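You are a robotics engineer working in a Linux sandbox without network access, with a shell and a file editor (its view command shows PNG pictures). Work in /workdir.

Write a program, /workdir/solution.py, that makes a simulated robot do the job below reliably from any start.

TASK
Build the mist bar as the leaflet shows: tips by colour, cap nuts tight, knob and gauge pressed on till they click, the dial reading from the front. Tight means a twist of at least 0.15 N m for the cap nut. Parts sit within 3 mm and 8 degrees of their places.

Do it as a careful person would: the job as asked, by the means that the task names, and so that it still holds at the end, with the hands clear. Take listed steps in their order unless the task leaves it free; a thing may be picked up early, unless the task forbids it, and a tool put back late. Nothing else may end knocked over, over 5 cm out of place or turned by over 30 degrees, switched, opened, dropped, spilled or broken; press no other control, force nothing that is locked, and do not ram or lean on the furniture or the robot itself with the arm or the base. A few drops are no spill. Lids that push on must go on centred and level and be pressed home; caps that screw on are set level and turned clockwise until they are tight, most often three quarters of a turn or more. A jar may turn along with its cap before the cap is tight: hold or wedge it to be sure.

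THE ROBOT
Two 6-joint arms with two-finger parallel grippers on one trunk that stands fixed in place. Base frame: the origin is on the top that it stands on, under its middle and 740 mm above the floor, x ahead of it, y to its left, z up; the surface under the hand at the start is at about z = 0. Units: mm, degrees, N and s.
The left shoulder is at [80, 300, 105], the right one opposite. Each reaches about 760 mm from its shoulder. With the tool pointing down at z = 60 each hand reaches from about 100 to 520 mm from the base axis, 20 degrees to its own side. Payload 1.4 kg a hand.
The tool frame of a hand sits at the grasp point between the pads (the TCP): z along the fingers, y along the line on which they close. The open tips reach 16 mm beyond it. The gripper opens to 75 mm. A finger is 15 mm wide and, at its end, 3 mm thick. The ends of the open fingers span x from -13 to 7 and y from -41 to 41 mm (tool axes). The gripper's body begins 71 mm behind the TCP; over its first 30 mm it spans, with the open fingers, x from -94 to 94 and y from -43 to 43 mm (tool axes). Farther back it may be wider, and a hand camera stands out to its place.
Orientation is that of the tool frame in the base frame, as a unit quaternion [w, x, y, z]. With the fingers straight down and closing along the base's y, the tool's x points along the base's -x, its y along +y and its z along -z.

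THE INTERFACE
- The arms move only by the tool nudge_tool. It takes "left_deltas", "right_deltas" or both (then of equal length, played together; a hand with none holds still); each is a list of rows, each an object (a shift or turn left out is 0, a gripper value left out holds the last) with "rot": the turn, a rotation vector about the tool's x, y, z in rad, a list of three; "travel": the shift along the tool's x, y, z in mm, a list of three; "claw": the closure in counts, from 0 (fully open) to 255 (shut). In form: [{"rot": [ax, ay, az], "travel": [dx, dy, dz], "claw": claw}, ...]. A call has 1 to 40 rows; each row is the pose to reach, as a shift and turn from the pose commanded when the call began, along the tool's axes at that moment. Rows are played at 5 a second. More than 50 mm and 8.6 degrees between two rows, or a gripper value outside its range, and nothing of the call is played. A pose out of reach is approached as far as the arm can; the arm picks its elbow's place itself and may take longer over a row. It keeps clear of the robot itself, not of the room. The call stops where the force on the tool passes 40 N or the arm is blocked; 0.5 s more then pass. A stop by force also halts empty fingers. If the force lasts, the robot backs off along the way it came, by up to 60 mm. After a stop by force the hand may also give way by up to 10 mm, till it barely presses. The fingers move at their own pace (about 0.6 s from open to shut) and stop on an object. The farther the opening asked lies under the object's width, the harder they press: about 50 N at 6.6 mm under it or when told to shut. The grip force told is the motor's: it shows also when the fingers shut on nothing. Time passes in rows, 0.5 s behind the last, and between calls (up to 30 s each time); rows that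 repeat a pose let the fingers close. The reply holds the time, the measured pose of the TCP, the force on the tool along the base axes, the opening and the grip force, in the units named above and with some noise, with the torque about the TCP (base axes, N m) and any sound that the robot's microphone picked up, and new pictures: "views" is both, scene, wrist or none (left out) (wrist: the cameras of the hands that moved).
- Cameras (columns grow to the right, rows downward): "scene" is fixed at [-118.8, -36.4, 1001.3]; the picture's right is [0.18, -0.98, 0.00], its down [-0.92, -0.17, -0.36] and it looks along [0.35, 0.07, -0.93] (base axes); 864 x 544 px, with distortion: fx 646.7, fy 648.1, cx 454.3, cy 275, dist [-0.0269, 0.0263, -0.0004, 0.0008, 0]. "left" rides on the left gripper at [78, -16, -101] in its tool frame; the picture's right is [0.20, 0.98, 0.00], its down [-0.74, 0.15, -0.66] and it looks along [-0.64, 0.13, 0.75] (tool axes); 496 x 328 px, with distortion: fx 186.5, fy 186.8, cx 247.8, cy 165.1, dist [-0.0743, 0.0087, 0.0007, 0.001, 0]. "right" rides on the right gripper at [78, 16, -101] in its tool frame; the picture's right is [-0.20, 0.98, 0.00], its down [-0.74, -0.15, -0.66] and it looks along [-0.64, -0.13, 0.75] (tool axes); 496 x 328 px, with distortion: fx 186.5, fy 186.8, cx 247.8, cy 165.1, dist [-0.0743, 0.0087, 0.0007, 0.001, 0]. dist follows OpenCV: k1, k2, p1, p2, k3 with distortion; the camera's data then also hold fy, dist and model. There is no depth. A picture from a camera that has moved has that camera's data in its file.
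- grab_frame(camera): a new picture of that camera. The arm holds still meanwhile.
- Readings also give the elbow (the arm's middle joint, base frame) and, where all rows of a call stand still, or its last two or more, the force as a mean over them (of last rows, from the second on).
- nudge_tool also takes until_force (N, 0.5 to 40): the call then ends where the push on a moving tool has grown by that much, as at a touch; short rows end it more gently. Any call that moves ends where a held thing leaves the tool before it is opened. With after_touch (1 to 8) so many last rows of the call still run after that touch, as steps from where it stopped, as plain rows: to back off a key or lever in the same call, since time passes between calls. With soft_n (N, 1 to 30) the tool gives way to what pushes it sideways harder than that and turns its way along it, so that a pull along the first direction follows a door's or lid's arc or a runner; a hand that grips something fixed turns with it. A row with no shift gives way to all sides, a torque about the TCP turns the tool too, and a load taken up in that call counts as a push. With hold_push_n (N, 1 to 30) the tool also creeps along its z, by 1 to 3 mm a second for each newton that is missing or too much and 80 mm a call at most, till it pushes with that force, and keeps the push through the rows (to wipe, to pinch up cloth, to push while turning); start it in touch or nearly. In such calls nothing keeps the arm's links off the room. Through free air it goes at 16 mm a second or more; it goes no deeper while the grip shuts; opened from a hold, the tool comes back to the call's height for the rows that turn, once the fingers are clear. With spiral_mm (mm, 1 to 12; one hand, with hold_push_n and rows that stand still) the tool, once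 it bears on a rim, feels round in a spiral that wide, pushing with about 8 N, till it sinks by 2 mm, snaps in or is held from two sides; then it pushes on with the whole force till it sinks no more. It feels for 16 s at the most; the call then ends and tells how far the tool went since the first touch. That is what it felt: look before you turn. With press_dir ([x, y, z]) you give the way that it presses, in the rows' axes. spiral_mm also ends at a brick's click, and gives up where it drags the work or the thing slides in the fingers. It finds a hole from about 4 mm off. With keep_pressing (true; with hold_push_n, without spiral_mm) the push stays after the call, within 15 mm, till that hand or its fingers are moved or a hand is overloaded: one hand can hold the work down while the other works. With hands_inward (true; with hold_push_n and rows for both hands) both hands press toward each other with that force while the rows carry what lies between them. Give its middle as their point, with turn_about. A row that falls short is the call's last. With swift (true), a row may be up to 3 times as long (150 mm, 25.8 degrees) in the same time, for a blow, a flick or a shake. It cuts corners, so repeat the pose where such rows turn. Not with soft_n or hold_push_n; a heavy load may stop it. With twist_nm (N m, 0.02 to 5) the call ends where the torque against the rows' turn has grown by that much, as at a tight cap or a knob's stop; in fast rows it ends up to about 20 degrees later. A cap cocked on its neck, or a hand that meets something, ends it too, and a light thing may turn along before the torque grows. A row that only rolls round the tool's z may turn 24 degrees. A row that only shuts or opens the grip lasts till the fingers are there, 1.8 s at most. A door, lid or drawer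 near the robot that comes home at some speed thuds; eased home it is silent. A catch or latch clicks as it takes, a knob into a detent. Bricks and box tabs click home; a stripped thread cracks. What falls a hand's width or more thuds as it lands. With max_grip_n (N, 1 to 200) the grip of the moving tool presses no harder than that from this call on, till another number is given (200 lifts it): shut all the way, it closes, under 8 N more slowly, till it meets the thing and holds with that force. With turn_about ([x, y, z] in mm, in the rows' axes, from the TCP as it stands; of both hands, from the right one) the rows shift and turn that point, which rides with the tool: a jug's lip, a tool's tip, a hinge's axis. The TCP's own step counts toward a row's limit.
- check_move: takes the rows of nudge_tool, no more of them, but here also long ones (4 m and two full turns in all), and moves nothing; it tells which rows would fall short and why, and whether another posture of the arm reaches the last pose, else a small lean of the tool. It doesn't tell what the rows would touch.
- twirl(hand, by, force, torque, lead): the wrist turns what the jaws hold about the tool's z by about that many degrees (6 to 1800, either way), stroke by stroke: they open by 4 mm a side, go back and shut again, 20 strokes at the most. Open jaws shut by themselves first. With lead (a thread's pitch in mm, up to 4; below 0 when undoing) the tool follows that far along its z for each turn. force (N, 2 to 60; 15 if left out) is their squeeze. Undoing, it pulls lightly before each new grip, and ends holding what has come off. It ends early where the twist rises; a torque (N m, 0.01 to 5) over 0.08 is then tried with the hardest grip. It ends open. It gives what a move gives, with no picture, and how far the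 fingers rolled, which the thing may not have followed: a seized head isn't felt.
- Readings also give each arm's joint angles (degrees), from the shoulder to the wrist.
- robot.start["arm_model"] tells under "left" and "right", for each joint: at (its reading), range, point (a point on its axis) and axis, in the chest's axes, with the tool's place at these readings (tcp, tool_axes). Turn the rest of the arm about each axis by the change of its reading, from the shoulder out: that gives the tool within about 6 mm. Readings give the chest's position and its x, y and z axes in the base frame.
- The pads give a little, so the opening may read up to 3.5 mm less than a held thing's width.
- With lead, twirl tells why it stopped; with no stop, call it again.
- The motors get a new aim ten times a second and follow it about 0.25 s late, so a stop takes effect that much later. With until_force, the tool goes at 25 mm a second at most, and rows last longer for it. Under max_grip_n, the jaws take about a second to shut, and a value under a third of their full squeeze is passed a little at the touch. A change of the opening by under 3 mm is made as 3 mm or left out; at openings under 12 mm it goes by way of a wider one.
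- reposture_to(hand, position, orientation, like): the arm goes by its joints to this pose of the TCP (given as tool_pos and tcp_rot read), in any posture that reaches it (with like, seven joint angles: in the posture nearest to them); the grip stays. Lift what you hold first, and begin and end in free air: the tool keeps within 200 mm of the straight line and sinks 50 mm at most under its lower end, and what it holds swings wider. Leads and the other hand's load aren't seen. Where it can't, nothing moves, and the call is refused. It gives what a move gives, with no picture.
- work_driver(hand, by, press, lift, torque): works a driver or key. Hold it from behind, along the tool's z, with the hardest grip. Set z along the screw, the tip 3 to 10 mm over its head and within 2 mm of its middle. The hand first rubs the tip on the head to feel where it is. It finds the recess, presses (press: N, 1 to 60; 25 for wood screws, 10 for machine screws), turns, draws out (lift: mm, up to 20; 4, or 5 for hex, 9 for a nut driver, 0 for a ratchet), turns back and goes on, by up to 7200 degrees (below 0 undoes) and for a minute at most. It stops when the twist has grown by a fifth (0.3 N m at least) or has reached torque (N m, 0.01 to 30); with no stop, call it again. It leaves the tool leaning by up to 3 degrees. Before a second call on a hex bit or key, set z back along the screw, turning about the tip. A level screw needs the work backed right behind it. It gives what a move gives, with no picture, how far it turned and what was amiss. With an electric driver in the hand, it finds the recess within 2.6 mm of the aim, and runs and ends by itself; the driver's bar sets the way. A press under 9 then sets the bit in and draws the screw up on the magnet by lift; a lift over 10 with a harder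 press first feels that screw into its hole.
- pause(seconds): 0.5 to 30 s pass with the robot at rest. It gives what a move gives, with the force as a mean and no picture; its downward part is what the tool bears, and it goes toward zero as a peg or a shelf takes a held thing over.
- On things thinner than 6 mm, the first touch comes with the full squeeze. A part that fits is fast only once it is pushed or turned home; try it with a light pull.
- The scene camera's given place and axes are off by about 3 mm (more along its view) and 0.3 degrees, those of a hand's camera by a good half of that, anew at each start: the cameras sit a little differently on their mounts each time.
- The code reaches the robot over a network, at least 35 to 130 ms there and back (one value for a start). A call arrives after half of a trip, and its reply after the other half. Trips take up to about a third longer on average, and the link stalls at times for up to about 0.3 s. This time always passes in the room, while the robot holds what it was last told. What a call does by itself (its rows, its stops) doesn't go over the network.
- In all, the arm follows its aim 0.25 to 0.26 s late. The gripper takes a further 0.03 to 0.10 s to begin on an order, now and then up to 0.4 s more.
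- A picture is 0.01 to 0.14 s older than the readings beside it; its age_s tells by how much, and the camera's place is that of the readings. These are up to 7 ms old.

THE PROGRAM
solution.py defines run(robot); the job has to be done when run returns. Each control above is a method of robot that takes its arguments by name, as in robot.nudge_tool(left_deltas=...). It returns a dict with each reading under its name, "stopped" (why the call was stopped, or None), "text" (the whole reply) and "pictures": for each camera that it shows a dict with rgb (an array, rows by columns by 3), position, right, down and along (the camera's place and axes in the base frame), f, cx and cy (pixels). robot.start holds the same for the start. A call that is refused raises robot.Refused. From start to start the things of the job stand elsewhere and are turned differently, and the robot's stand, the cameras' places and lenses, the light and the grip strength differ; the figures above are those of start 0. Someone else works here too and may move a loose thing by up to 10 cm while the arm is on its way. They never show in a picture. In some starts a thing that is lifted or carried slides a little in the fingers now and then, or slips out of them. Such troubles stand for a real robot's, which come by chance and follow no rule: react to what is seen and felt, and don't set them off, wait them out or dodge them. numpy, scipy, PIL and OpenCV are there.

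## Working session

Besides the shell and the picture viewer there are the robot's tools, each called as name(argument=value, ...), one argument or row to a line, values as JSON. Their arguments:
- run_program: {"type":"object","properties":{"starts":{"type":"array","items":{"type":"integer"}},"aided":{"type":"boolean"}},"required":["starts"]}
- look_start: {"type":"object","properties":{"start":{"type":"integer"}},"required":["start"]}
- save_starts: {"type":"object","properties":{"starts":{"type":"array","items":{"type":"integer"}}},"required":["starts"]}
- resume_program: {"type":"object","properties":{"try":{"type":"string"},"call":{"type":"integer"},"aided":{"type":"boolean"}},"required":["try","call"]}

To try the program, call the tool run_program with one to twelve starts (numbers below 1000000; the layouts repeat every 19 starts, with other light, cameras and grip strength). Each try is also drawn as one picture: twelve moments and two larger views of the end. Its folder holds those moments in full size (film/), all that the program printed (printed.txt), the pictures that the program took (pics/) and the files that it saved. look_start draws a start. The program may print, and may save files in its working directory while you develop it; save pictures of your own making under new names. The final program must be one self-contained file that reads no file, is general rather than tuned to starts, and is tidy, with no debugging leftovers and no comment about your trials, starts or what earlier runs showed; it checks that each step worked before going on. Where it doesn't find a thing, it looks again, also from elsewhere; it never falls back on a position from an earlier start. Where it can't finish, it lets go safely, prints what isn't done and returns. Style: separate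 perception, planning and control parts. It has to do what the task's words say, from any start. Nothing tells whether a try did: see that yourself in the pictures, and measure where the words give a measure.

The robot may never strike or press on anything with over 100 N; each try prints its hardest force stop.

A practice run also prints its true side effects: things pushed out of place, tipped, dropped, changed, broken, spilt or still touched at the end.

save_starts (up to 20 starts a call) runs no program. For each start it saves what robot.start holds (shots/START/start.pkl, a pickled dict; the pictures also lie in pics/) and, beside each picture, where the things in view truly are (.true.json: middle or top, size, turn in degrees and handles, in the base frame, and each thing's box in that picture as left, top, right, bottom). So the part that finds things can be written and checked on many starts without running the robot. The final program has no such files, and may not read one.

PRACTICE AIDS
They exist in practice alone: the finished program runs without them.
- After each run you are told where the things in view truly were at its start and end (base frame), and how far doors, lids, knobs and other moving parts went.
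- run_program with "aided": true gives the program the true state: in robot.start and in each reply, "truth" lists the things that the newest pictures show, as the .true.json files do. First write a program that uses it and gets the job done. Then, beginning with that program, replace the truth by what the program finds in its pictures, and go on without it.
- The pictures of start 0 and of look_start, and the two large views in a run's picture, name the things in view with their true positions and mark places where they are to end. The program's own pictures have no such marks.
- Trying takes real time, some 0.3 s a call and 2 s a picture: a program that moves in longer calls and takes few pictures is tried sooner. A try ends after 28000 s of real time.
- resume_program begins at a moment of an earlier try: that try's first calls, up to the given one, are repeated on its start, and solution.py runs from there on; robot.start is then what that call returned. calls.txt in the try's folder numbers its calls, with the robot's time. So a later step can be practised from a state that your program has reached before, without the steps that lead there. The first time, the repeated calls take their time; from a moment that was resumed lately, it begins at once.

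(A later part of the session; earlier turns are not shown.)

```bash
cd /workdir; cat src/e_things.py
```

```text
# =============================================================================
# Perception: finding the boards, the leaflet and the parts
# =============================================================================

CELL = 2.0
TABLE_X, TABLE_Y = np.arange(0, 640, CELL), np.arange(-720, 720, CELL)
TABLE_GRID = np.stack(np.meshgrid(TABLE_X, TABLE_Y, indexing="ij"), -1)


def top_view(pictures, height, solids):
    """For each cell of a level plane, the share of each colour in the pictures that show it."""
    votes = np.zeros(TABLE_GRID.shape[:2] + (len(COLOURS),), "f4")
    for picture in pictures:
        distance = np.hypot(flat_distance(TABLE_GRID, picture.eye), picture.eye[2] - height)
        rows, columns = np.nonzero(distance < 460)
        pixels = picture.pixels(np.c_[TABLE_GRID[rows, columns], np.full(len(rows), height)])
        shown = picture.lens.shows(pixels)
        rows, columns, (across, down) = rows[shown], columns[shown], pixels[shown].round().astype(int).T
        rays = picture.lens.rays[::4, ::4] @ picture.camera[:3, :3].T
        depth = nearest_hit(picture.eye, rays.reshape(-1, 3), solids + picture.gripper()).reshape(rays.shape[:2])
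        clear = ndimage.minimum_filter(depth, 3)[down // 4, across // 4] > distance[rows, columns] - 6
        votes[rows, columns, picture.colours[down, across]] += clear * (200 / distance[rows, columns]) ** 2
    return votes / (votes.sum(-1, keepdims=True) + 0.05)


def share_of(view, *colours):
    return view[..., [COLOURS.index(colour) for colour in colours]].sum(-1)


def read_cells(image, points):
    """The values of a top view at some points."""
    cells = (np.asarray(points)[..., :2] - TABLE_GRID[0, 0]) / CELL
    return ndimage.map_coordinates(image, np.moveaxis(cells, -1, 0), order=1)


def best_rectangle(inside, outside, size, yaws):
    """The pose and score of the rectangle that `inside` fills best while `outside` surrounds it."""
    steps = np.arange(-norm(size) // 2 - 14, norm(size) // 2 + 15, CELL)
    grid = np.stack(np.meshgrid(steps, steps, [0], indexing="ij"), -1)[:, :, 0] - steps.mean() * np.array([1, 1, 0])
    best = -np.inf, None
    for yaw in yaws:
        beyond = (np.abs(grid @ turn(yaw * Z_AXIS))[..., :2] - np.array(size) / 2).max(-1)
        bands = (beyond > -10) & (beyond <= 0), (beyond > 0) & (beyond < 10)
        scores = sum(cv2.filter2D(image, -1, band.astype("f4") / band.sum(), borderType=cv2.BORDER_CONSTANT)
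                     for image, band in zip((inside, outside), bands)) / 2
        if scores.max() > best[0]:
            best = scores.max(), flat_pose(*TABLE_GRID[np.unravel_index(scores.argmax(), scores.shape)], yaw)
    return best


def find_leaflet(low_view):
    """The leaflet, by the line on which it meets the table; None if there is none."""
    paper = share_of(low_view, "white", "grey") * (TABLE_GRID[..., 0] > 330)
    score, frame = best_rectangle(paper, share_of(low_view, "table"), (30, LEAFLET_WIDTH), rad(np.arange(-30, 31)))
    return Fixture([(LEAFLET_BLOCK, pose())], frame @ pose(-12 * X_AXIS)) if score > 0.5 else None


def find_boards(low_view, strip_view):
    """The boards, from top views at the heights of their plates and of their strips."""
    def likelihood(board):
        """Dark holes tell which board it is and which way round; in doubt, its strip is at the back."""
        return read_cells(dark, apply(board.pose, board.layout.holes)).mean() + 0.2 * board.pose[0, 1]

    grey, table = (share_of(low_view + strip_view, *colours) / 2 for colours in (("grey", "white"), ("table",)))
    dark = cv2.blur(share_of(strip_view, "black"), (3, 3))
    boards = []
    for _ in BOARD_LAYOUTS:
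        score, frame = best_rectangle(grey, table, BOARD_SIZE, rad(np.arange(0, 180, 2)))
        if score < 0.6:
            break
        grey[flat_distance(TABLE_GRID, frame[:3, 3]) < 90] = 0
        choices = [Fixture(BOARD_BLOCKS + layout.pegs, frame @ flat_pose(0, 0, yaw), layout)
                   for layout in BOARD_LAYOUTS for yaw in (0, np.pi)]
        boards.append(max(choices, key=likelihood))
    return boards


@dataclass(eq=False)
class Part:
    kind: Kind
    pose: np.ndarray
    score: float = 0.0
    origin: "Part" = None  # in a plan, the real part that is to be brought to this pose

    @property
    def middle(self):
        return apply(self.pose, self.kind.shape.middle)

    @property
    def axis(self):
        return self.pose[:3, 2]

    @property
    def upright(self):
        return self.axis[2] > 0.95

    @property
    def keyed(self):
        """Whether its turn about its axis is known and has to be kept track of."""
        return self.kind is GAUGE and self.upright

    def solids(self):
        return [(self.kind.shape, self.pose)]


POOR_SCORE, FAIR_SCORE, GOOD_SCORE, SURE_SCORE = 0.45, 0.7, 1.1, 1.35  # of sightings
score_of = itemgetter(0)
POINTING_ERROR = 0.5   # pixels by which a calibrated picture may be off
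LOWEST_VIEW = rad(22)  # a flatter line of sight tells too little about where a thing is on the table


def nearest_views(pictures, point, solids, count):
    """The pictures with the closest clear view down on a point."""
    def clear(picture):
        way = point - picture.eye
        return (unit(way)[2] < -np.sin(LOWEST_VIEW) and picture.lens.shows(picture.pixels(point), 8)
                and nearest_hit(picture.eye, unit(way)[None], solids + picture.gripper())[0] > norm(way) - 15)
    return list(itertools.islice(filter(clear, sorted(pictures, key=lambda picture: norm(picture.eye - point))), count))


def best_shift(sightings, spread, error=POINTING_ERROR):
    """The shift of the things sighted that fits the sightings best, if it is about as large as `spread`."""
    shift = np.zeros(3)
    for tolerance in (np.inf, 9, 9):
        normal, pull = np.diag(np.array(spread, float) ** -2), np.zeros(3)
        for seen in sightings:
            pixel, slopes = jacobian(seen.picture.pixels, seen.point + shift)
            weight, miss = np.linalg.inv(np.linalg.inv(seen.precision) + error ** 2 * np.eye(2)), seen.pixel - pixel
            weight /= 1 + miss @ weight @ miss / tolerance
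            normal, pull = normal + slopes.T @ weight @ slopes, pull + slopes.T @ weight @ (miss + slopes @ shift)
        shift = np.linalg.solve(normal, pull)
    return shift


def located(part, views, solids, reach):
    """The part, shifted by up to `reach` mm along the table to where the pictures show it, and scored there."""
    def sightings(frame, reach):
        found = [sight(view, part.kind.shape, frame, solids + view.gripper(),
                       int(np.ceil(reach / view.mm_per_pixel(part.middle)))) for view in views]
        return [seen for seen in found if seen]
    fair = [seen for seen in sightings(part.pose, reach) if seen.score > FAIR_SCORE]
    if not fair:
        return Part(part.kind, part.pose)
    frame = shifted(part.pose, best_shift(fair, (30, 30, 0.01)))
    if abs(part.axis[2]) < 0.9:
        motions = np.array([np.r_[X_AXIS, 0, 0, 0], np.r_[Y_AXIS, 0, 0, 0],
                            pivot(frame, apply(frame, part.kind.shape.middle), 0.2 * Z_AXIS)])
        frame = fitted(fair[0].picture, part.kind.shape, frame, solids + fair[0].picture.gripper(), motions)
    scores = sorted((seen.score for seen in sightings(frame, 0.5)), reverse=True)
    return Part(part.kind, frame, float(np.mean(scores[:max(2, len(scores) - 1)] or 0)))


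def look_alikes(part):
    """The poses that a lying part is easily mistaken for: shifted along its length, or turned end for end."""
    along = unit(part.axis * (1, 1, 0)) * part.kind.shape.bound
    return [Part(part.kind, pose(part.middle + share * along, turn(yaw * Z_AXIS)) @ shifted(part.pose, -part.middle))
            for yaw in (0, np.pi) for share in (-0.6, -0.3, 0, 0.3, 0.6)]


def face_brightness(picture, frame, height, radii, angles):
    """The picture's brightness on a part's flat face, by angle and radius."""
    face = np.dstack([np.outer(np.cos(angles), radii), np.outer(np.sin(angles), radii)])
    face = np.pad(face, ((0, 0), (0, 0), (0, 1)), constant_values=height)
    return cv2.remap(smoothed(picture)[0].mean(2), picture.pixels(apply(frame, face)).astype("f4"), None, cv2.INTER_LINEAR)


def socket_evidence(kind, views):
    """How much some views, each a picture with the part's pose in it, speak for its dark socket being at its foot."""
    radii, evidence = (0.7 * kind.socket, (kind.socket + kind.shape.radius) / 2), 0.0
    for (picture, frame), (height, side) in itertools.product(views, ((0, -1), (kind.shape.top, 1))):
        facing = side * unit(apply(inverse(frame), picture.eye) - height * Z_AXIS)[2]
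        if facing > 0.3:
            inside, outside = np.median(face_brightness(picture, frame, height, radii, rad(np.arange(0, 360, 15))), 0) + 1
            trace('    socket', kind.name, side, '%.2f %.2f' % (facing, inside / outside), frame[:3, 3].round(), frame[2, 2].round(1))  #DEV
            evidence += side * facing * (min(inside / outside, 1) - 0.75)
    return evidence


def needle_turn(views):
    """By how much to turn the gauge about its axis for its x to point to the top of the dial.

    Each view is a picture with the gauge's pose in it. The needle is the longest thin dark line from the middle.
    """
    angles, evidence = rad(np.arange(0, 360, 2)), 0
    for picture, frame in views:
        grey = face_brightness(picture, frame, GAUGE.shape.top, np.arange(3, 13), angles)
        line = np.minimum(np.roll(grey, 12, 0), np.roll(grey, -12, 0)) - grey
        evidence = evidence + np.sort(line, 1)[:, :6].mean(1).clip(0)
    return wrap(angles[ndimage.gaussian_filter1d(evidence, 1.5, mode="wrap").argmax()] - NEEDLE_ANGLE)


def colour_spots(shape, colour, views):
    """Points where the top views show a spot like a part's surface of that colour, the most distinct first."""
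    size = 2 * int(shape.rims_of(colour)[:, 0].max() / CELL / 1.5) + 1
    shares = [view @ credit_for(colour) ** 3 for view in views.values()]
    contrast = np.array([cv2.blur(share, (size, size)) - cv2.blur(share, (3 * size,) * 2) for share in shares])
    best = contrast.max(0)
    rows, columns = np.nonzero((best == ndimage.maximum_filter(best, size + 2)) & (best > 0.15))
    heights = np.array(list(views))[contrast[:, rows, columns].argmax(0)]
    return np.c_[TABLE_GRID[rows, columns], heights][np.argsort(-best[rows, columns])]


class Scene:
    """What is known of the things on the table."""

    VIEW_HEIGHTS = 3, STRIP_TOP, 24, 40

    def __init__(self, arms):
        self.robot_solids = [(MAST, pose())] + [(solid, pose(arm.base)) for arm in arms for solid in ARM_BASE]
        self.bar = self.leaflet = self.patch_colours = self.bare_table = None
        self.boards, self.loose, self.marks = [], [], []
        self.stacks = [[] for _ in PORT_PLACES]  # the parts on each port

    @property
    def fitted(self):
        return [part for stack in self.stacks for part in stack]

    def fixed_solids(self):
        fixtures = [fixture for fixture in (self.bar, self.leaflet, *self.boards) if fixture]
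        return self.robot_solids + [solid for fixture in fixtures for solid in fixture.solids()]

    def solids(self, without=None):
        without = without and (without.origin or without)
        return self.fixed_solids() + [solid for part in self.loose + self.fitted if part is not without
                                      for solid in part.solids()]

    def port(self, number):
        """The pose of a port's mouth."""
        return self.bar.pose @ pose(PORT_PLACES[number])

    def on_table(self, point, margin=0):
        middle = self.bar.pose[1, 3] if self.bar else 0
        return abs(point[1] - middle) < TABLE_HALF_WIDTH - margin

    def calibrate(self, pictures):
        """Finds the bar and calibrates the arms against it. Tells whether that worked."""
        found = find_bar(pictures)
        if found is None:
            return False
        self.bar, self.patch_colours, patches = found
        fingers = [mark for picture in pictures if picture.opening > 10 for mark in finger_marks(picture)]
        adjust(fingers + patches, 6)
        for reach in (8, 3):
            self.marks = fingers + [mark for picture in pictures for mark in port_marks(picture, self.bar, reach)]
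            adjust(self.marks)
        return True

    def port_sightings(self, arm):
        return sum(mark.thing is self.bar and mark.picture.arm is arm for mark in self.marks)

    def bar_shift(self, picture, held=()):
        """How far the ports lie from their known places, as this one picture has it."""
        sightings = []
        for number, shape in enumerate(PORT_SHAPES):
            others = [solid for solid in self.solids() if solid[0] is not shape] + picture.gripper() + list(held)
            seen = sight(picture, shape, self.port(number), others, 4)
            if seen and seen.edge_score > 0.3 and seen.colour_score > 0.3:
                sightings.append(seen)
        return best_shift(sightings, (2, 2, 2), 0.2)

    def mouth(self, picture, number, held):
        """The point on the table under a port's axis, or under the peg that stands in it, as this picture has it."""
        shift = self.bar_shift(picture, held)
        for peg in (part for part in self.stacks[number] if part.kind in (STRAINER, SPOOL)):
            seen = sight(picture, peg.kind.shape, shifted(peg.pose, shift), self.solids(peg) + picture.gripper() + held, 2)
            if seen and seen.score > GOOD_SCORE:
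                shift = shift + best_shift([seen], (0.4, 0.4, 0.01), 0.2)
        return self.port(number)[:3, 3] * (1, 1, 0) + shift

    def refine_calibration(self, pictures):
        """Adds the standing parts to the marks, which carries the calibration to all of the table."""
        for part in (part for part in self.loose if part.axis[2] > 0.99 and part.score > GOOD_SCORE):
            solids = self.solids(without=part)
            for picture in nearest_views(pictures, part.middle, solids, 10):
                seen = sight(picture, part.kind.shape, part.pose, solids + picture.gripper(), 3)
                if seen and seen.score > GOOD_SCORE and seen.share > 0.8 and norm(picture.eye - part.middle) < 400:
                    self.marks.append(Mark(part, part.kind.shape.middle, picture, seen.pixel, seen.precision))
        adjust(self.marks)

    def find_fixtures(self, pictures):
        low_view, strip_view = (top_view(pictures, height, self.robot_solids + self.bar.solids())
                                for height in self.VIEW_HEIGHTS[:2])
        self.bare_table = share_of(low_view, "table") > 0.6
        self.leaflet = find_leaflet(low_view)
        self.boards = find_boards(low_view, strip_view)

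    def missing(self, kind):
        return kind.count - sum(part.kind is kind for part in self.loose + self.fitted)

    def find_parts(self, pictures):
        """Finds the loose parts anew. Where a thing may be of several kinds, the best reading of all things counts."""
        known, self.loose = self.loose, []
        tall = self.robot_solids + [solid for fixture in (self.bar, self.leaflet) if fixture for solid in fixture.solids()]
        views = {height: top_view(pictures, height, tall) for height in self.VIEW_HEIGHTS}
        wanted = [kind for kind in KINDS for _ in range(self.missing(kind))]
        found = [part for kind in dict.fromkeys(wanted) for part in self.candidates(kind, views, pictures)]
        found.sort(key=lambda part: -part.score)
        merits, readings = np.zeros((len(wanted), len(found))), {}
        for part in found:
            place = next(number for number, other in enumerate(found) if flat_distance(part.middle, other.middle) < 11)
            stayed = any(other.kind is part.kind and norm(other.middle - part.middle) < 6 for other in known)
            merits[[kind is part.kind for kind in wanted], place] = part.score - FAIR_SCORE + 0.25 * stayed
            readings.setdefault((part.kind, place), part)
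        for slot, place in sorted(zip(*linear_sum_assignment(merits, maximize=True)), key=itemgetter(1)):
            part = readings.get((wanted[slot], place))
            if part and self.may_hold(part.kind, part.middle):
                self.add_loose(part, pictures)

    def candidates(self, kind, views, pictures):
        """What may be parts of a kind, on the boards' seats and at spots of its colours in some top views."""
        found = []
        for colour in kind.colours:
            points = (point for point in (*self.seats(kind), *colour_spots(kind.shape, colour, views))
                      if self.may_hold(kind, point, 4))
            for point in itertools.islice(points, 8 + 4 * kind.count):
                if sum(part.score > SURE_SCORE for part in found) >= self.missing(kind):
                    return found
                part = self.examine(kind, point, pictures, colour)
                rivals = [other for other in found if flat_distance(part.middle, other.middle) < 11]
                if part.score > max([FAIR_SCORE] + [other.score for other in rivals]) and self.may_hold(kind, part.middle):
                    found = [other for other in found if other not in rivals] + [part]
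        return found

    def add_loose(self, part, pictures):
        """Takes note of a part, after a close look at which way round it is."""
        solids = self.solids()
        views = [(view, located(part, [view], solids, 3).pose) for view in nearest_views(pictures, part.middle, solids, 5)]
        if part.kind.socket and socket_evidence(part.kind, views) < 0:
            part.pose = part.pose @ pose(part.kind.shape.top * Z_AXIS, turn(np.pi * X_AXIS))
        if part.keyed and views:
            part.pose = part.pose @ flat_pose(0, 0, needle_turn(views[:4]))
        self.loose.append(part)

    def seat_of(self, kind, port):
        """The pose of a part that is home on a port."""
        return raised(self.port(port), kind.fit.seat - PORT_TOP)

    def seen_on(self, port, kind, pictures):
        """The part of this kind on a port, as low as any picture shows it there; None if none shows it."""
        seat, solids, parts = self.seat_of(kind, port), self.solids(), []
        for picture in nearest_views(pictures, apply(seat, kind.shape.top * Z_AXIS), solids, 4):
            frame = shifted(seat, self.bar_shift(picture, [(kind.shape, seat)]))
            found = [(seen.score - 0.15 * bool(lift), lift, seen) for lift in (0, 5, 10, 15, 20)
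                     if (seen := sight(picture, kind.shape, raised(frame, lift), solids + picture.gripper(), 3, 0.2))]
            score, lift, seen = max(found, default=(0, 0, None), key=score_of)
            trace('   seen_on %.2f' % score, seen and '%.2f %.1f' % (seen.colour_score, lift + best_shift([seen], (0.3, 0.3, 10))[2]))  #DEV
            if score > 0.9 and seen.colour_score > 0.25:
                parts.append(Part(kind, raised(seat, lift + best_shift([seen], (0.3, 0.3, 10))[2]), score))
        return min(parts, default=None, key=lambda part: part.pose[2, 3])

    def find_on(self, port, kind, pictures):
        """The part of this kind on a port, unless all of its kind are clearly seen elsewhere."""
        weakest = min((part for part in self.loose if part.kind is kind), default=None, key=lambda part: part.score)
        if not self.missing(kind) and weakest.score > GOOD_SCORE:
            return None
        part = self.seen_on(port, kind, pictures)
        if part and not self.missing(kind):
            self.loose.remove(weakest)
        return part

    def may_hold(self, kind, point, slack=0):
        """Whether a part's middle may lie at a point: on the table, and clear of everything that may look like it."""
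        holes = [apply(board.pose, hole) for board in self.boards for hole in board.layout.holes]
        taken = holes + [part.middle for part in self.loose] + [self.port(number)[:3, 3] for number in range(5)]
        solids = self.robot_solids + self.bar.solids()[1:] + (self.leaflet.solids() if self.leaflet else [])
        room = clearances(np.array([(*point[:2], height) for height in (2, 40)]), solids).min()
        needed = max(3, min(kind.shape.radius, kind.shape.middle[2]) - 3 - slack)
        return self.on_table(point) and flat_distance(taken, point).min() > 11 and room > needed

    def seats(self, kind):
        """The places where the boards hold parts of a kind."""
        return [apply(board.pose, seat) for board in self.boards for owner, seat in board.layout.seats if owner is kind]

    def floor_at(self, point):
        """The height of the level surface on which a part would rest at a point."""
        flats = [solid for solid in self.fixed_solids() if isinstance(solid[0], Convex)]
        rays = unit(np.array([(x, y, -1000.0) for x in (-3, 3) for y in (-3, 3)]))  # a foot may overhang an edge
        return max(0.0, 1000 - nearest_hit(np.r_[point[:2], 1000], rays, flats).min())

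    def poses_at(self, kind, point, colour):
        """The poses in which a part may rest at a point, with its surface of a colour there or else its middle."""
        for seat in self.seats(kind):
            if flat_distance(seat, point) < 9:
                return [pose(seat)]
        shape, floor = kind.shape, self.floor_at(point)
        along = shape.rims_of(colour)[:, 1].mean() - shape.middle[2] if colour else 0
        rotations = [(turn(yaw * Z_AXIS) @ turn(lean * Y_AXIS), height) for lean, height in shape.rests()
                     for yaw in rad(np.arange(0, 360, 24) if np.sin(lean) > 0.1 else [0])]
        return [pose(np.r_[point[:2] - along * rotation[:2, 2], floor + height] - rotation @ shape.middle, rotation)
                for rotation, height in rotations]

    def examine(self, kind, point, pictures, colour=None, likely_axis=Z_AXIS):
        """The best reading of the pictures as a part of this kind near a point."""
        solids = self.solids()

        def checked(part, reach):
            return located(part, nearest_views(pictures, part.middle, solids, 5), solids, reach)

        views = nearest_views(pictures, point, solids, 1)
        guesses = [located(Part(kind, frame), views, solids, 8) for frame in self.poses_at(kind, point, colour)]
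        guesses = sorted(guesses, key=lambda part: -part.score - abs(part.axis[2]) ** 9)[:4]
        parts = [checked(part, 5) for part in guesses]
        best = max(parts, key=lambda part: part.score)
        if best.score > FAIR_SCORE and abs(best.axis[2]) < 0.9:
            parts += [checked(part, 3) for part in look_alikes(best)]
        return max(parts, key=lambda part: part.score + 0.08 * part.axis @ likely_axis)


class Hold:
    """A part between the fingers. Its `frame` is its pose in the tool's frame."""

    SWINGS = rad([-45, -30, -20, -13, -7, 7, 13, 20, 30, 45])

    def __init__(self, picture, part):
        self.kind, self.height_known = part.kind, False
        frame, pinch = inverse(picture.tool) @ part.pose, part.kind.grip.height * Z_AXIS
        axis = unit(frame[:3, 2] * (1, 0, 1))  # the pads square it up
        rotation = turn_onto(frame[:3, 2], axis) @ frame[:3, :3] if part.keyed else np.c_[np.cross(Y_AXIS, axis), Y_AXIS, axis]
        self.frame = pose(apply(frame, pinch), rotation) @ pose(-pinch)

    def corners(self):
        """Points that enclose the part, in the tool's frame."""
        shape = self.kind.shape
        return apply(self.frame, list(itertools.product(*[(-shape.radius, shape.radius)] * 2, (shape.bottom, shape.top))))

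    def swing(self, tool, frame, angle):
        """The step by which the part swings about the line between the pads."""
        return pivot(frame, apply(frame, self.kind.grip.height * Z_AXIS), angle * tool[:3, 1])

    def fit(self, picture, frame, others, slide, swing):
        """The pose near `frame` that the picture shows, if the part may slide and swing by about so much."""
        tool = picture.tool
        shifts = np.c_[np.diag([0.7, 0.4, slide]) @ tool[:3, :3].T, np.zeros((3, 3))]
        return fitted(picture, self.kind.shape, frame, others, np.vstack([shifts, self.swing(tool, frame, swing)]))

    def follow_slip(self, picture, solids):
        """Takes note of any slide or swing in the fingers. Tells whether the picture shows the part."""
        tool, shape, others = picture.tool, self.kind.shape, solids + picture.gripper()

        def reading(angle, reach):
            frame = moved(tool @ self.frame, self.swing(tool, tool @ self.frame, angle))
            seen = sight(picture, shape, frame, others, reach) if reach else None
            if seen:
                frame = shifted(frame, best_shift([seen], (1, 1, 2)))
            frame = self.fit(picture, frame, others, 0.7, 0.02 if angle else 1e-4)
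            doubt = (0.4 if self.kind in TIPS.values() else 0.12) * bool(angle) + 0.01 * reach
            return match(picture, shape, frame, others) - doubt, frame

        readings = [reading(0, 0), reading(0, 4)] + [reading(angle, 0) for angle in self.SWINGS]
        if max(readings, key=score_of)[0] < FAIR_SCORE:
            readings += [reading(angle, 12) for angle in (0, *self.SWINGS)]
        score, frame = max(readings, key=score_of)
        step = step_between(tool @ self.frame, frame)
        trace('   slip? %.2f/%.2f' % (readings[0][0], score), step[:3] @ tool[:3, :3], '%.0f' % deg(step[3:] @ tool[:3, 1]), truth(self.kind, apply(frame, shape.middle)))  #DEV
        if score < POOR_SCORE:
            return False
        self.frame = inverse(tool) @ frame
        self.height_known &= norm(step[:3]) < 1.5 and norm(step[3:]) < 0.05
        return True

    def seen_in(self, picture, solids):
        """The part's pose as the picture shows it; None if it is not there."""
        others = solids + picture.gripper()
        seen = sight(picture, self.kind.shape, picture.tool @ self.frame, others, 3)
        in_place = seen and seen.score > FAIR_SCORE and norm(seen.pixel - picture.pixels(seen.point)) < 2
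        if in_place or self.follow_slip(picture, solids):
            return self.fit(picture, picture.tool @ self.frame, others, 0.3, 0.02)
        return None

    def stands_at(self, picture, frame, height):
        """Takes note of the true height of the part's foot, which one camera can't tell from its distance."""
        ray = unit(frame[:3, 3] - picture.eye)
        foot = frame[:3, 3] + ray * (height - frame[2, 3]) / ray[2]
        self.frame = pose(apply(inverse(picture.tool), foot), self.frame[:3, :3])
        self.height_known = True
```

```bash
cd /workdir; cat src/f_planning.py src/g_control.py
```

```text
# =============================================================================
# Planning: grasps, detours over the table, and paths
# =============================================================================

DOWNWARD = np.diag([-1.0, 1.0, -1.0])
TRAVEL_HEIGHT = 88.0          # of the lowest point of the hand and of what it holds
SPINS = rad(np.arange(0, 360, 15))
FITTING_TILTS, OTHER_TILTS = rad([0, -10, 10, 20, 30]), rad([-39, -36, -24, -12, 0, 12, 24, 36, 42, 46])
STROKE = SPINS[:7]            # the turns through which the hand goes back between two grips of a cap nut
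DETOUR_COST = 6.0
NO_WAY, cost_of = (np.inf, None), itemgetter(0)


def pointing(yaw, tilt=0.0):
    """The orientation of a tool whose fingers point down and lean by `tilt` toward the heading `yaw`."""
    return turn(yaw * Z_AXIS) @ turn(-tilt * Y_AXIS) @ DOWNWARD


@lru_cache(maxsize=None)
def gripper_points(openings):
    """Points that cover the gripper at some openings, and the extra room that each should have."""
    pieces = [(piece.surface(gap) + side * opening / 2 * Y_AXIS, room) for opening in openings for side in FINGERS
              for piece, gap, room in zip(FINGERS[side], (5, 11), (0, 1))]
    pieces += [(block.surface(30), 5) for block in GRIPPER_BLOCKS]
    return np.vstack([points for points, _ in pieces]), np.concatenate([[room] * len(points) for points, room in pieces])


def room_around(arm, tools, openings, solids):
    """For each tool pose, how much room the gripper and its camera have to spare."""
    points, needed = gripper_points(openings)
    camera = apply(arm.nominal_mount, CAMERA_BLOCK.corners)
    points, needed = np.vstack([points, camera]), np.r_[needed, [5] * len(camera)]
    placed = points @ np.swapaxes(tools[:, :3, :3], 1, 2) + tools[:, None, :3, 3]
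    return (np.minimum(clearances(placed, solids), placed[..., 2]) - needed).min(1)


def reach_costs(arm, tools):
    """For each tool pose, how awkward it is for the arm; inf where it is out of reach."""
    joints = arm.solve(tools)
    miss = arm.tool(joints) - tools
    low, high = arm.usable_limits()
    spare = deg(np.minimum(joints - low, high - joints)).min(-1)
    reached = (norm(miss[..., :3, 3], axis=-1) < 0.5) & (np.abs(miss[..., :3, :3]).max((-1, -2)) < 0.005) & (spare > 1.5)
    ends = arm.chain(joints)[1][..., [1, 2, 3, 5], :]
    links = np.linspace(ends[..., :-1, :], ends[..., 1:, :], 7)
    room = np.minimum(flat_distance(links, (0, 0)) - 100, flat_distance(links, arm.base * (1, -1, 1)) - 150).min((0, -1))
    costs = (10 - spare).clip(0) ** 2 / 20 + 0.4 * joints[..., 5] ** 2 + (40 - room).clip(0) ** 2 / 400
    return np.where(reached & (room > 0), costs, np.inf)


def pose_costs(arm, tools, openings, solids):
    """For each tool pose, how hard it is to work there, coming from above; inf where it can't be done."""
    costs = np.full(len(tools), np.inf)
    near = np.flatnonzero((tools[:, 2, 2] < -0.55) & (flat_distance(tools[:, :3, 3], arm.base) < 700))
    if len(near):
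        costs[near] = reach_costs(arm, np.array([tools[near], raised(tools[near], 30)])).max(0)
    reached = np.flatnonzero(np.isfinite(costs))
    if len(reached):
        room = room_around(arm, tools[reached], openings, solids)
        costs[reached] += np.where(room > 0.3, (6 - room).clip(0) ** 2 / 4, np.inf)
    return costs


def view_costs(arm, tools, point, solids):
    """For each tool pose, a cost for not seeing a point well from there, and for not seeing it from higher up."""
    ways = (np.concatenate([tools, raised(tools, 70)]) @ arm.nominal_mount)[:, :3, 3] - point
    solids = [solid for solid in solids if clearances(point[None], [solid])[0] > 3]
    hidden = nearest_hit(point, unit(ways), solids) < norm(ways, axis=1)
    return (2.0 * hidden + 6.0 * (unit(ways)[:, 2] < np.sin(LOWEST_VIEW))).reshape(2, -1).sum(0)


def stances(frame):
    """The poses that look the same as this one for a round part, and have a level y for the pads to close along."""
    axis = frame[:3, 2]
    if abs(axis[2]) > 0.95:
        return [frame @ flat_pose(0, 0, spin) for spin in SPINS]
    across = unit(np.cross(Z_AXIS, axis))
    return [pose(frame[:3, 3], np.c_[np.cross(side * across, axis), side * across, axis]) for side in (-1, 1)]


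def grasp_at(kind, stance, tilt, floor):
    """The tool's pose for taking a part, with the fingertips as deep as the floor allows."""
    rotation = pointing(heading_of(stance[:3, 1]) - np.pi / 2, tilt)
    pinch = apply(stance, kind.grip.height * Z_AXIS)
    tool = pose(pinch + rotation @ (kind.grip.setback, 0, kind.grip.depth - FINGER_REACH), rotation)
    lowest = max(floor + 1, pinch[2] - kind.grip.depth)
    return shifted(tool, (lowest - apply(tool, FINGERTIP)[:, 2].min()) * rotation[:, 2] / rotation[2, 2])


def leanings(shape, frame):
    """The frame of a standing part, and leaning ones from which the part settles there, each with a cost."""
    lean = 0.5 * np.arctan2(shape.profile[shape.profile[:, 1] < shape.bottom + 0.1, 0].max(), shape.weight_height)
    return [(raised(frame @ pose(rotation=turn(angle * Y_AXIS)), shape.radius * np.sin(abs(angle))), 3.0 * bool(angle))
            for angle in (0, -lean, lean)]


@dataclass
class Move:
    """One hand takes a part and brings it to another pose."""
    arm: Arm
    part: Part
    grasp: np.ndarray     # the tool's pose when it takes the part
    opening: float        # of the fingers as they come down
    goal: np.ndarray      # the part's pose at the end
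    release: np.ndarray   # the tool's pose there
    cost: float


def is_on_table(goal):
    return goal[2, 3] < 21


class Planner:
    """Chooses the arm, the grasp and any detours by which a part gets to its place."""

    def __init__(self, scene, arms):
        self.scene, self.arms = scene, arms
        self.failures = []  # moves that went wrong

    def distrust(self, kind, arm, tools):
        """For each tool pose, an extra cost for being like one at which a move went wrong."""
        costs = np.zeros(len(tools))
        for move in (move for move in self.failures if move.arm is arm and move.part.kind is kind):
            for failed in (move.grasp, move.release):
                alike = np.einsum("nij,ij->n", tools[:, :3, :3], failed[:3, :3]) > 1 + 2 * np.cos(rad(25))
                costs += (flat_distance(tools[:, :3, 3], failed[:3, 3]) < 20) * (1 + 2 * alike)
        return costs

    def grasps(self, part, arm, tilts):
        """For each way of holding the part, the best grasp, as (grip, tool pose, opening, cost).

        The grip is the tool's pose in the part's frame.
        """
        kind, solids, floor = part.kind, self.scene.solids(without=part), self.scene.floor_at(part.middle)
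        frames, flange = stances(part.pose), [(kind.flange, part.pose)] if kind.flange else []
        groups = [frames] if len(frames) > 2 and not part.keyed else [[frame] for frame in frames]
        for group, tilt in itertools.product(groups, tilts):
            tools = np.array([grasp_at(kind, frame, tilt, floor) for frame in group])
            openings = [kind.grip.width + spare for spare in (14, 8)]
            costs = np.array([pose_costs(arm, tools, (opening, kind.grip.width), solids + flange) + extra
                              for opening, extra in zip(openings, (0, 1.5))])
            costs += view_costs(arm, tools, part.middle, solids) + self.distrust(kind, arm, tools)
            width, best = np.unravel_index(costs.argmin(), costs.shape)
            if np.isfinite(costs.min()):
                grip = inverse(part.pose if part.keyed else group[best]) @ tools[best]
                yield grip, tools[best], openings[width], costs.min()

    def release(self, part, arm, grip, goal):
        """The cost and the tool's pose of the best way to hold a part at a goal, which is a port or the table."""
        kind, solids = part.kind, self.scene.solids(without=part)
        options = [(frame, 0.0) for frame in ([goal] if part.keyed and not is_on_table(goal) else stances(goal))]
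        if is_on_table(goal) and goal[2, 2] > 0.95 and not part.upright:
            options = [option for frame, _ in options for option in leanings(kind.shape, frame)]
        frames, extras = map(np.array, zip(*options))
        tools, short = frames @ grip, 0 if is_on_table(goal) else kind.fit.release - kind.fit.seat
        costs = pose_costs(arm, raised(tools, short), (kind.grip.width + 8,), solids)
        if kind is NUT and short:
            costs = np.max([np.roll(costs, -steps) for steps in range(len(STROKE))], 0)
        costs += extras + self.distrust(kind, arm, tools)
        return costs.min(), tools[costs.argmin()]

    def moves(self, part, goals):
        """For each arm and goal, the best move there, if there is one."""
        best, tilts = {}, OTHER_TILTS if all(map(is_on_table, goals)) else FITTING_TILTS
        for arm in self.arms:
            for grip, grasp, opening, cost in self.grasps(part, arm, tilts):
                cost += (deg(np.arccos(-grasp[2, 2].clip(-1, 1))) / 10) ** 2 * part.upright
                for number, goal in enumerate(goals):
                    more, release = self.release(part, arm, grip, goal)
                    if cost + more < getattr(best.get((arm, number)), "cost", np.inf):
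                        best[arm, number] = Move(arm, part, grasp, opening, goal, release, cost + more)
        return sorted(best.values(), key=lambda move: move.cost)

    def free_spots(self, part, arms, count):
        """Open places on the table that the arms reach with ease."""
        points = np.pad(TABLE_GRID[::8, ::8], ((0, 0), (0, 0), (0, 1)), constant_values=2)
        bare = ndimage.distance_transform_edt(self.scene.bare_table)[::8, ::8] * CELL
        room = clearances(points, self.scene.solids(without=part), 70.0)
        awkward = sum((np.abs(flat_distance(points, arm.base) - 300) - 70).clip(0) for arm in arms)
        merit = np.where((bare > 12) & (room > 20), room - 0.4 * awkward - 0.03 * flat_distance(points, part.middle), -np.inf)
        spots = []
        while len(spots) < count and np.isfinite(merit.max()):
            spots.append(points[np.unravel_index(merit.argmax(), merit.shape)] * (1, 1, 0))
            merit[flat_distance(points, spots[-1]) < 45] = -np.inf
        return spots

    def resting_places(self, part):
        """Poses on the table in which the part may be put down: first the upright ones, then those on its side."""
        shape = part.kind.shape
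        spots = [spot for arms in (self.arms, *zip(self.arms)) for spot in self.free_spots(part, arms, len(arms) + 1)]
        yield [flat_pose(*spot[:2], 0) for spot in spots]
        if not part.upright:
            lean, height = min(shape.rests(), key=lambda rest: abs(rest[0] - np.pi / 2))
            yield [pose(spot + height * Z_AXIS, turn(yaw * Z_AXIS) @ turn(lean * Y_AXIS)) @ pose(-shape.middle)
                   for spot in spots[::2] for yaw in SPINS[::3]]

    def best_way(self, part, goal, detours):
        """The cost and the first move of the easiest way to the goal by at most so many stops on the table."""
        ways = [(move.cost, move) for move in self.moves(part, [goal])] if part.upright else []
        for rests in self.resting_places(part) if detours else []:
            if min(ways, default=NO_WAY, key=cost_of)[0] < (2 if part.upright else np.inf) * DETOUR_COST:
                break
            for move in self.moves(part, rests)[:8]:
                onward, _ = self.best_way(Part(part.kind, move.goal, origin=part.origin or part), goal, detours - 1)
                ways.append((DETOUR_COST + move.cost + onward, move))
                if detours > 1 and np.isfinite(onward):
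                    break
        return min([NO_WAY] + ways, key=cost_of)

    def next_move(self, kind, goal):
        """The first move of the easiest way to bring a part of this kind to the goal; None if there is no way."""
        parts = [part for part in self.scene.loose if part.kind is kind]
        parts = [part for part in parts if part.score > GOOD_SCORE - 0.15] or parts
        for detours in range(3):
            cost, move = min([NO_WAY] + [self.best_way(part, goal, detours) for part in parts], key=cost_of)
            if cost < (np.inf if detours else 2 * DETOUR_COST):
                break
        return move or self.clearing_move(parts, goal)

    def clearing_move(self, parts, goal):
        """A move that takes away another loose part from beside some parts or from beside a goal."""
        places = [goal[:3, 3]] + [part.middle for part in parts]
        gaps = {other: min(flat_distance(place, other.middle) or np.inf for place in places) for other in self.scene.loose}
        moves = (move for other in sorted(gaps, key=gaps.get) if parts and gaps[other] < 70
                 for rests in self.resting_places(other) for move in self.moves(other, rests))
        return next(moves, None)


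class HoleSearch:
    """Where to aim a part next, given that the camera may be a little off and where the part did not go in.

    Places are offsets from the hole as seen, along and across the camera's line of sight.
    """

    DOUBT, CAPTURE = np.array([1.5, 0.7]), 0.7

    def __init__(self):
        self.places = np.stack(np.meshgrid(*[np.arange(-5, 5.1, 0.25)] * 2), -1)
        self.odds = (1 + ((self.places / self.DOUBT) ** 2).sum(-1) / 4) ** -3

    def next_place(self):
        return self.places.reshape(-1, 2)[ndimage.gaussian_filter(self.odds, 2).argmax()]

    def rule_out(self, place):
        self.odds *= 1 - 0.8 * np.exp(-(norm(self.places - place, axis=-1) / self.CAPTURE) ** 2 / 2)


def above(tool, held=()):
    """The tool pose, raised if need be till the gripper and the points that it holds are at travel height."""
    lowest = apply(tool, np.vstack([gripper_points((40,))[0], *held]))[:, 2].min()
    return raised(tool, max(0.0, TRAVEL_HEIGHT - lowest))


def route(arm, start, end, solids):
    """Joint readings that lead from one raised posture to another, drawn in and up where that is needed."""
    shares = np.linspace(0, 1, 25)[:, None]
    plain = start + shares * (end - start)
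    tools = arm.tool(plain)
    tools[:, 2, 3] = np.linspace(tools[0, 2, 3], tools[-1, 2, 3], len(tools))
    inward = unit((arm.base - tools[:, :3, 3]) * (1, 1, 0))
    choices = []
    for pull, lift in ((0, 0), (50, 10), (100, 30), (150, 60), (-50, 30), (-100, 60)):
        pulls = np.minimum(pull, (flat_distance(tools[:, :3, 3], arm.base)[:, None] - 200).clip(0))
        path = arm.solve(shifted(tools, np.sin(np.pi * shares) * (pulls * inward + lift * Z_AXIS)), plain)
        room = room_around(arm, arm.tool(path), (40,), solids)
        choices.append((room.min(), path[1:]))
        if room.min() > min(12, room[0] - 1, room[-1] - 1):
            break
    return max(choices, key=lambda choice: choice[0])[1]


def arm_solids(arm, joints, opening):
    """An arm's links and gripper as obstacles, each with its pose."""
    ends = arm.chain(joints)[1][[1, 2, 3, 5]]
    links = [(cylinder(50, norm(end - start)), pose(start, turn_onto(Z_AXIS, unit(end - start))))
             for start, end in zip(ends, ends[1:])]
    tool = arm.tool(joints)
    return links + [(solid, tool @ frame) for solid, frame in gripper_solids(opening)]


# =============================================================================
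# Control: moving one hand
# =============================================================================

FULL_OPENING = 75.0
ROWS_PER_CALL = 20
SHOULDER, WRIST = [1], [3, 4]  # the joints that lift the tool, and those that swing it sideways
JOINT_LAG = rad([0.17, 0.24, 0.2, 0.27, 0.2, 0.2])  # by which friction keeps each joint behind its aim


class Trouble(Exception):
    """A step did not go as planned."""


class Stopped(Trouble):
    """The robot ended a move early."""


class Hand:
    """One arm with its gripper and camera. All poses given to it are true poses."""

    def __init__(self, robot, side):
        self.robot, self.side = robot, side
        start, view = robot.start, robot.start["pictures"][side]
        self.arm = Arm(start["arm_model"][side], pose(start["chest position"], squared_up(start["chest axes"])), None)
        self.arm.nominal_mount = inverse(self.arm.home_tool) @ self.read_camera(view)
        self.lens, self.clicks = Lens(view), 0
        self.take_in(start)
        self.aim = self.joints

    @staticmethod
    def read_camera(view):
        return pose(view["position"], squared_up([view["right"], view["down"], view["along"]]))

    def take_in(self, reply):
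        """Updates the hand's state from a reply."""
        w, x, y, z = reply[self.side + "_tcp_rot"]
        reading = pose(reply[self.side + "_tool_pos"], Rotation.from_quat([x, y, z, w]).as_matrix())
        view = (reply.get("pictures") or {}).get(self.side)
        if view:
            reading[:3, :3] = (self.read_camera(view) @ inverse(self.arm.nominal_mount))[:3, :3]
        joints = rad(reply[self.side + "_joint angles"])[self.arm.real]
        self.joints = self.arm.solve_read(reading, joints, (joints - 0.1, joints + 0.1), 3)
        self.opening = reply[self.side + "_width"]
        self.clicks += any(sound in reply["text"].partition("heard:")[2] for sound in ("snap", "click"))
        self.reply = reply
        self.picture = Picture(view["rgb"], self.lens, self.arm, self.joints, self.opening) if view else None

    def send(self, control, **arguments):
        try:
            self.take_in(control(**arguments))
        except self.robot.Refused as refusal:
            raise Trouble(f"the robot refused a move ({refusal})") from refusal

    @property
    def tool(self):
        return self.arm.tool(self.joints)

    def strides(self, waypoints, speed):
        """How many rows each step between some joint readings takes at `speed` mm a second."""
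        tools = self.arm.read_tool(waypoints)
        turns = Rotation.from_matrix(tools[1:, :3, :3] @ np.swapaxes(tools[:-1, :3, :3], 1, 2)).magnitude()
        return np.maximum(norm(np.diff(tools[:, :3, 3], axis=0), axis=1) / (0.2 * speed), turns / rad(7)) + 1e-9

    def play(self, path, opening=None, look=False, **options):
        """Sends the aim along a path of joint readings, a row or more each."""
        path = np.vstack([self.aim, path])
        path = np.vstack([np.linspace(start, end, int(np.ceil(rows / 1.1)) + 1)[1:]
                          for start, end, rows in zip(path, path[1:], self.strides(path, 200))])
        for first in range(0, len(path), ROWS_PER_CALL):
            piece = path[first:first + ROWS_PER_CALL]
            steps = inverse(self.arm.read_tool(self.aim)) @ self.arm.read_tool(piece)
            rows = [{"travel": step[:3, 3].tolist(), "rot": turn_vector(step[:3, :3]).tolist()} for step in steps]
            if opening is not None:
                for row in rows:
                    row["claw"] = int(round(255 * np.clip(1 - opening / FULL_OPENING, 0, 1)))
            views = "wrist" if look and first + ROWS_PER_CALL >= len(path) else "none"
            self.send(self.robot.nudge_tool, **{self.side + "_deltas": rows}, views=views, **options)
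            self.aim = piece[-1]
            if self.reply["stopped"]:
                trace('  STOP', self.reply["stopped"][:90], calls())  #DEV
                self.aim = self.joints
                raise Stopped(f"the {self.side} hand was {self.reply['stopped']}")
            if "out of reach" in self.reply["text"]:
                short = norm(step_between(self.tool, self.arm.tool(self.aim))[:3])
                trace('  REACH', short, [line for line in self.reply["text"].split('\n') if 'reach' in line], calls())  #DEV
                self.relax()
                if short > 12:
                    raise Trouble(f"the {self.side} hand does not reach far enough")

    def relax(self):
        """Sets the robot's aim to where the hand is. A call that stops or falls short leaves it a little off."""
        joints = self.joints
        reading = self.arm.read_tool(joints)
        self.send(self.robot.reposture_to, hand=self.side, like=self.reply[self.side + "_joint angles"],
                  position=reading[:3, 3].tolist(),
                  orientation=np.roll(Rotation.from_matrix(reading[:3, :3]).as_quat(), 1).tolist())
        self.aim = joints

    def hold(self, rows=1, **options):
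        self.play([self.aim] * rows, **options)

    def look(self):
        """A picture from where the hand is now."""
        if self.picture is None:
            self.hold(look=True)
        return self.picture

    def follow(self, waypoints, speed=150.0, **options):
        """Goes smoothly through closely spaced joint readings, at most at `speed` mm a second."""
        waypoints = np.vstack([self.aim, waypoints])
        progress = np.r_[0, np.cumsum(self.strides(waypoints, speed))]
        pace = np.minimum(1, 0.4 + 0.3 * np.arange(500))
        paces = next(paces for paces in (np.minimum(pace[:count], pace[:count][::-1]) for count in range(1, 500))
                     if paces.sum() >= progress[-1])
        marks = np.cumsum(paces) / paces.sum() * progress[-1]
        path = np.stack([np.interp(marks, progress, joint) for joint in waypoints.T], -1)
        self.play(list(path) + [path[-1]] * options.get("look", False), **options)

    def aim_for(self, joints):
        """The aim that should bring the joints to rest at these readings, given their friction."""
        way = joints - self.joints
        lag = self.aim - self.joints
        lag = np.sign(way) * np.clip(np.sign(way) * lag, 0.5 * JOINT_LAG, 3 * JOINT_LAG)
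        lag = np.where(np.abs(way) > rad(0.7), np.sign(way) * JOINT_LAG, lag)
        aim = np.where(np.abs(way) > rad(0.04), joints + lag, self.aim)
        return aim.clip(self.arm.limits[0] + 0.002, self.arm.limits[1] - 0.002)

    def glide(self, target, speed=60.0, **options):
        """Moves the tool along a straight line."""
        start = self.tool
        step = step_between(start, target)
        shares = np.linspace(0, 1, 2 + int(norm(step[:3]) / 8 + norm(step[3:]) / 0.1))[1:]
        path = self.arm.solve(np.array([moved(start, share * step) for share in shares]),
                              np.tile(self.joints, (len(shares), 1)))
        self.follow(path + self.aim_for(path[-1]) - path[-1], speed, **options)

    def slopes(self, point):
        """For each joint, how a point that rides with the tool moves as the joint turns."""
        _, points, axes = self.arm.chain(self.arm.true_joints(self.joints, self.arm.errors))
        return np.cross(axes, point - self.arm.drift(self.arm.errors) - points)

    def inch(self, point, shift, moving, rows=1, **options):
        """Shifts a point that rides with the tool by turning only some joints. Friction keeps the others still."""
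        way = np.zeros(6)
        way[moving] = np.linalg.lstsq(self.slopes(point)[moving].T, shift, rcond=None)[0]
        low, high = self.arm.usable_limits()
        if (np.minimum(self.joints + way - low, high - self.joints - way)[moving] < rad(0.5)).any():
            return self.glide(shifted(self.tool, shift), 25, **options)
        aim = np.where(np.abs(way) > rad(0.06), self.aim_for(self.joints + way), self.joints)
        self.play([aim - way * (1 - row / rows) for row in range(1, rows + 1)], **options)

    def wiggle(self, size=rad(1.2), **options):
        """Stirs with the wrist, which works a part that has caught its hole further in."""
        angles = np.arange(0, 5 * np.pi + 0.1, np.pi / 3)
        sizes = size * np.minimum(1, (angles[-1] - angles) / (2 * np.pi))
        path = np.tile(self.aim, (len(angles), 1))
        path[:, WRIST] += sizes[:, None] * np.c_[np.cos(angles), np.sin(angles)]
        self.play(list(path), **options)

    def pushing(self, path, force):
        """The aims that make the tool push down with a force (N) along a path of joint readings."""
        return np.array([joints + self.arm.lead_for(joints, -force * Z_AXIS) for joints in path])

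    def press(self, force):
        self.play(self.pushing([self.joints] * 3, force))

    def ease(self):
        """Takes the strain off the joints, so that the hand does not spring when it lets go."""
        self.play([self.joints])

    def close(self, force):
        """Shuts the fingers with the strain taken off, as that shakes the joints free to follow their aim."""
        self.play([self.joints] * 3, opening=0, max_grip_n=force)
        for _ in range(4):
            if self.reply[self.side + "_grip_force"] < 0.4 * force:
                self.hold(2)

    def open(self, opening):
        self.hold(2, opening=opening)
```

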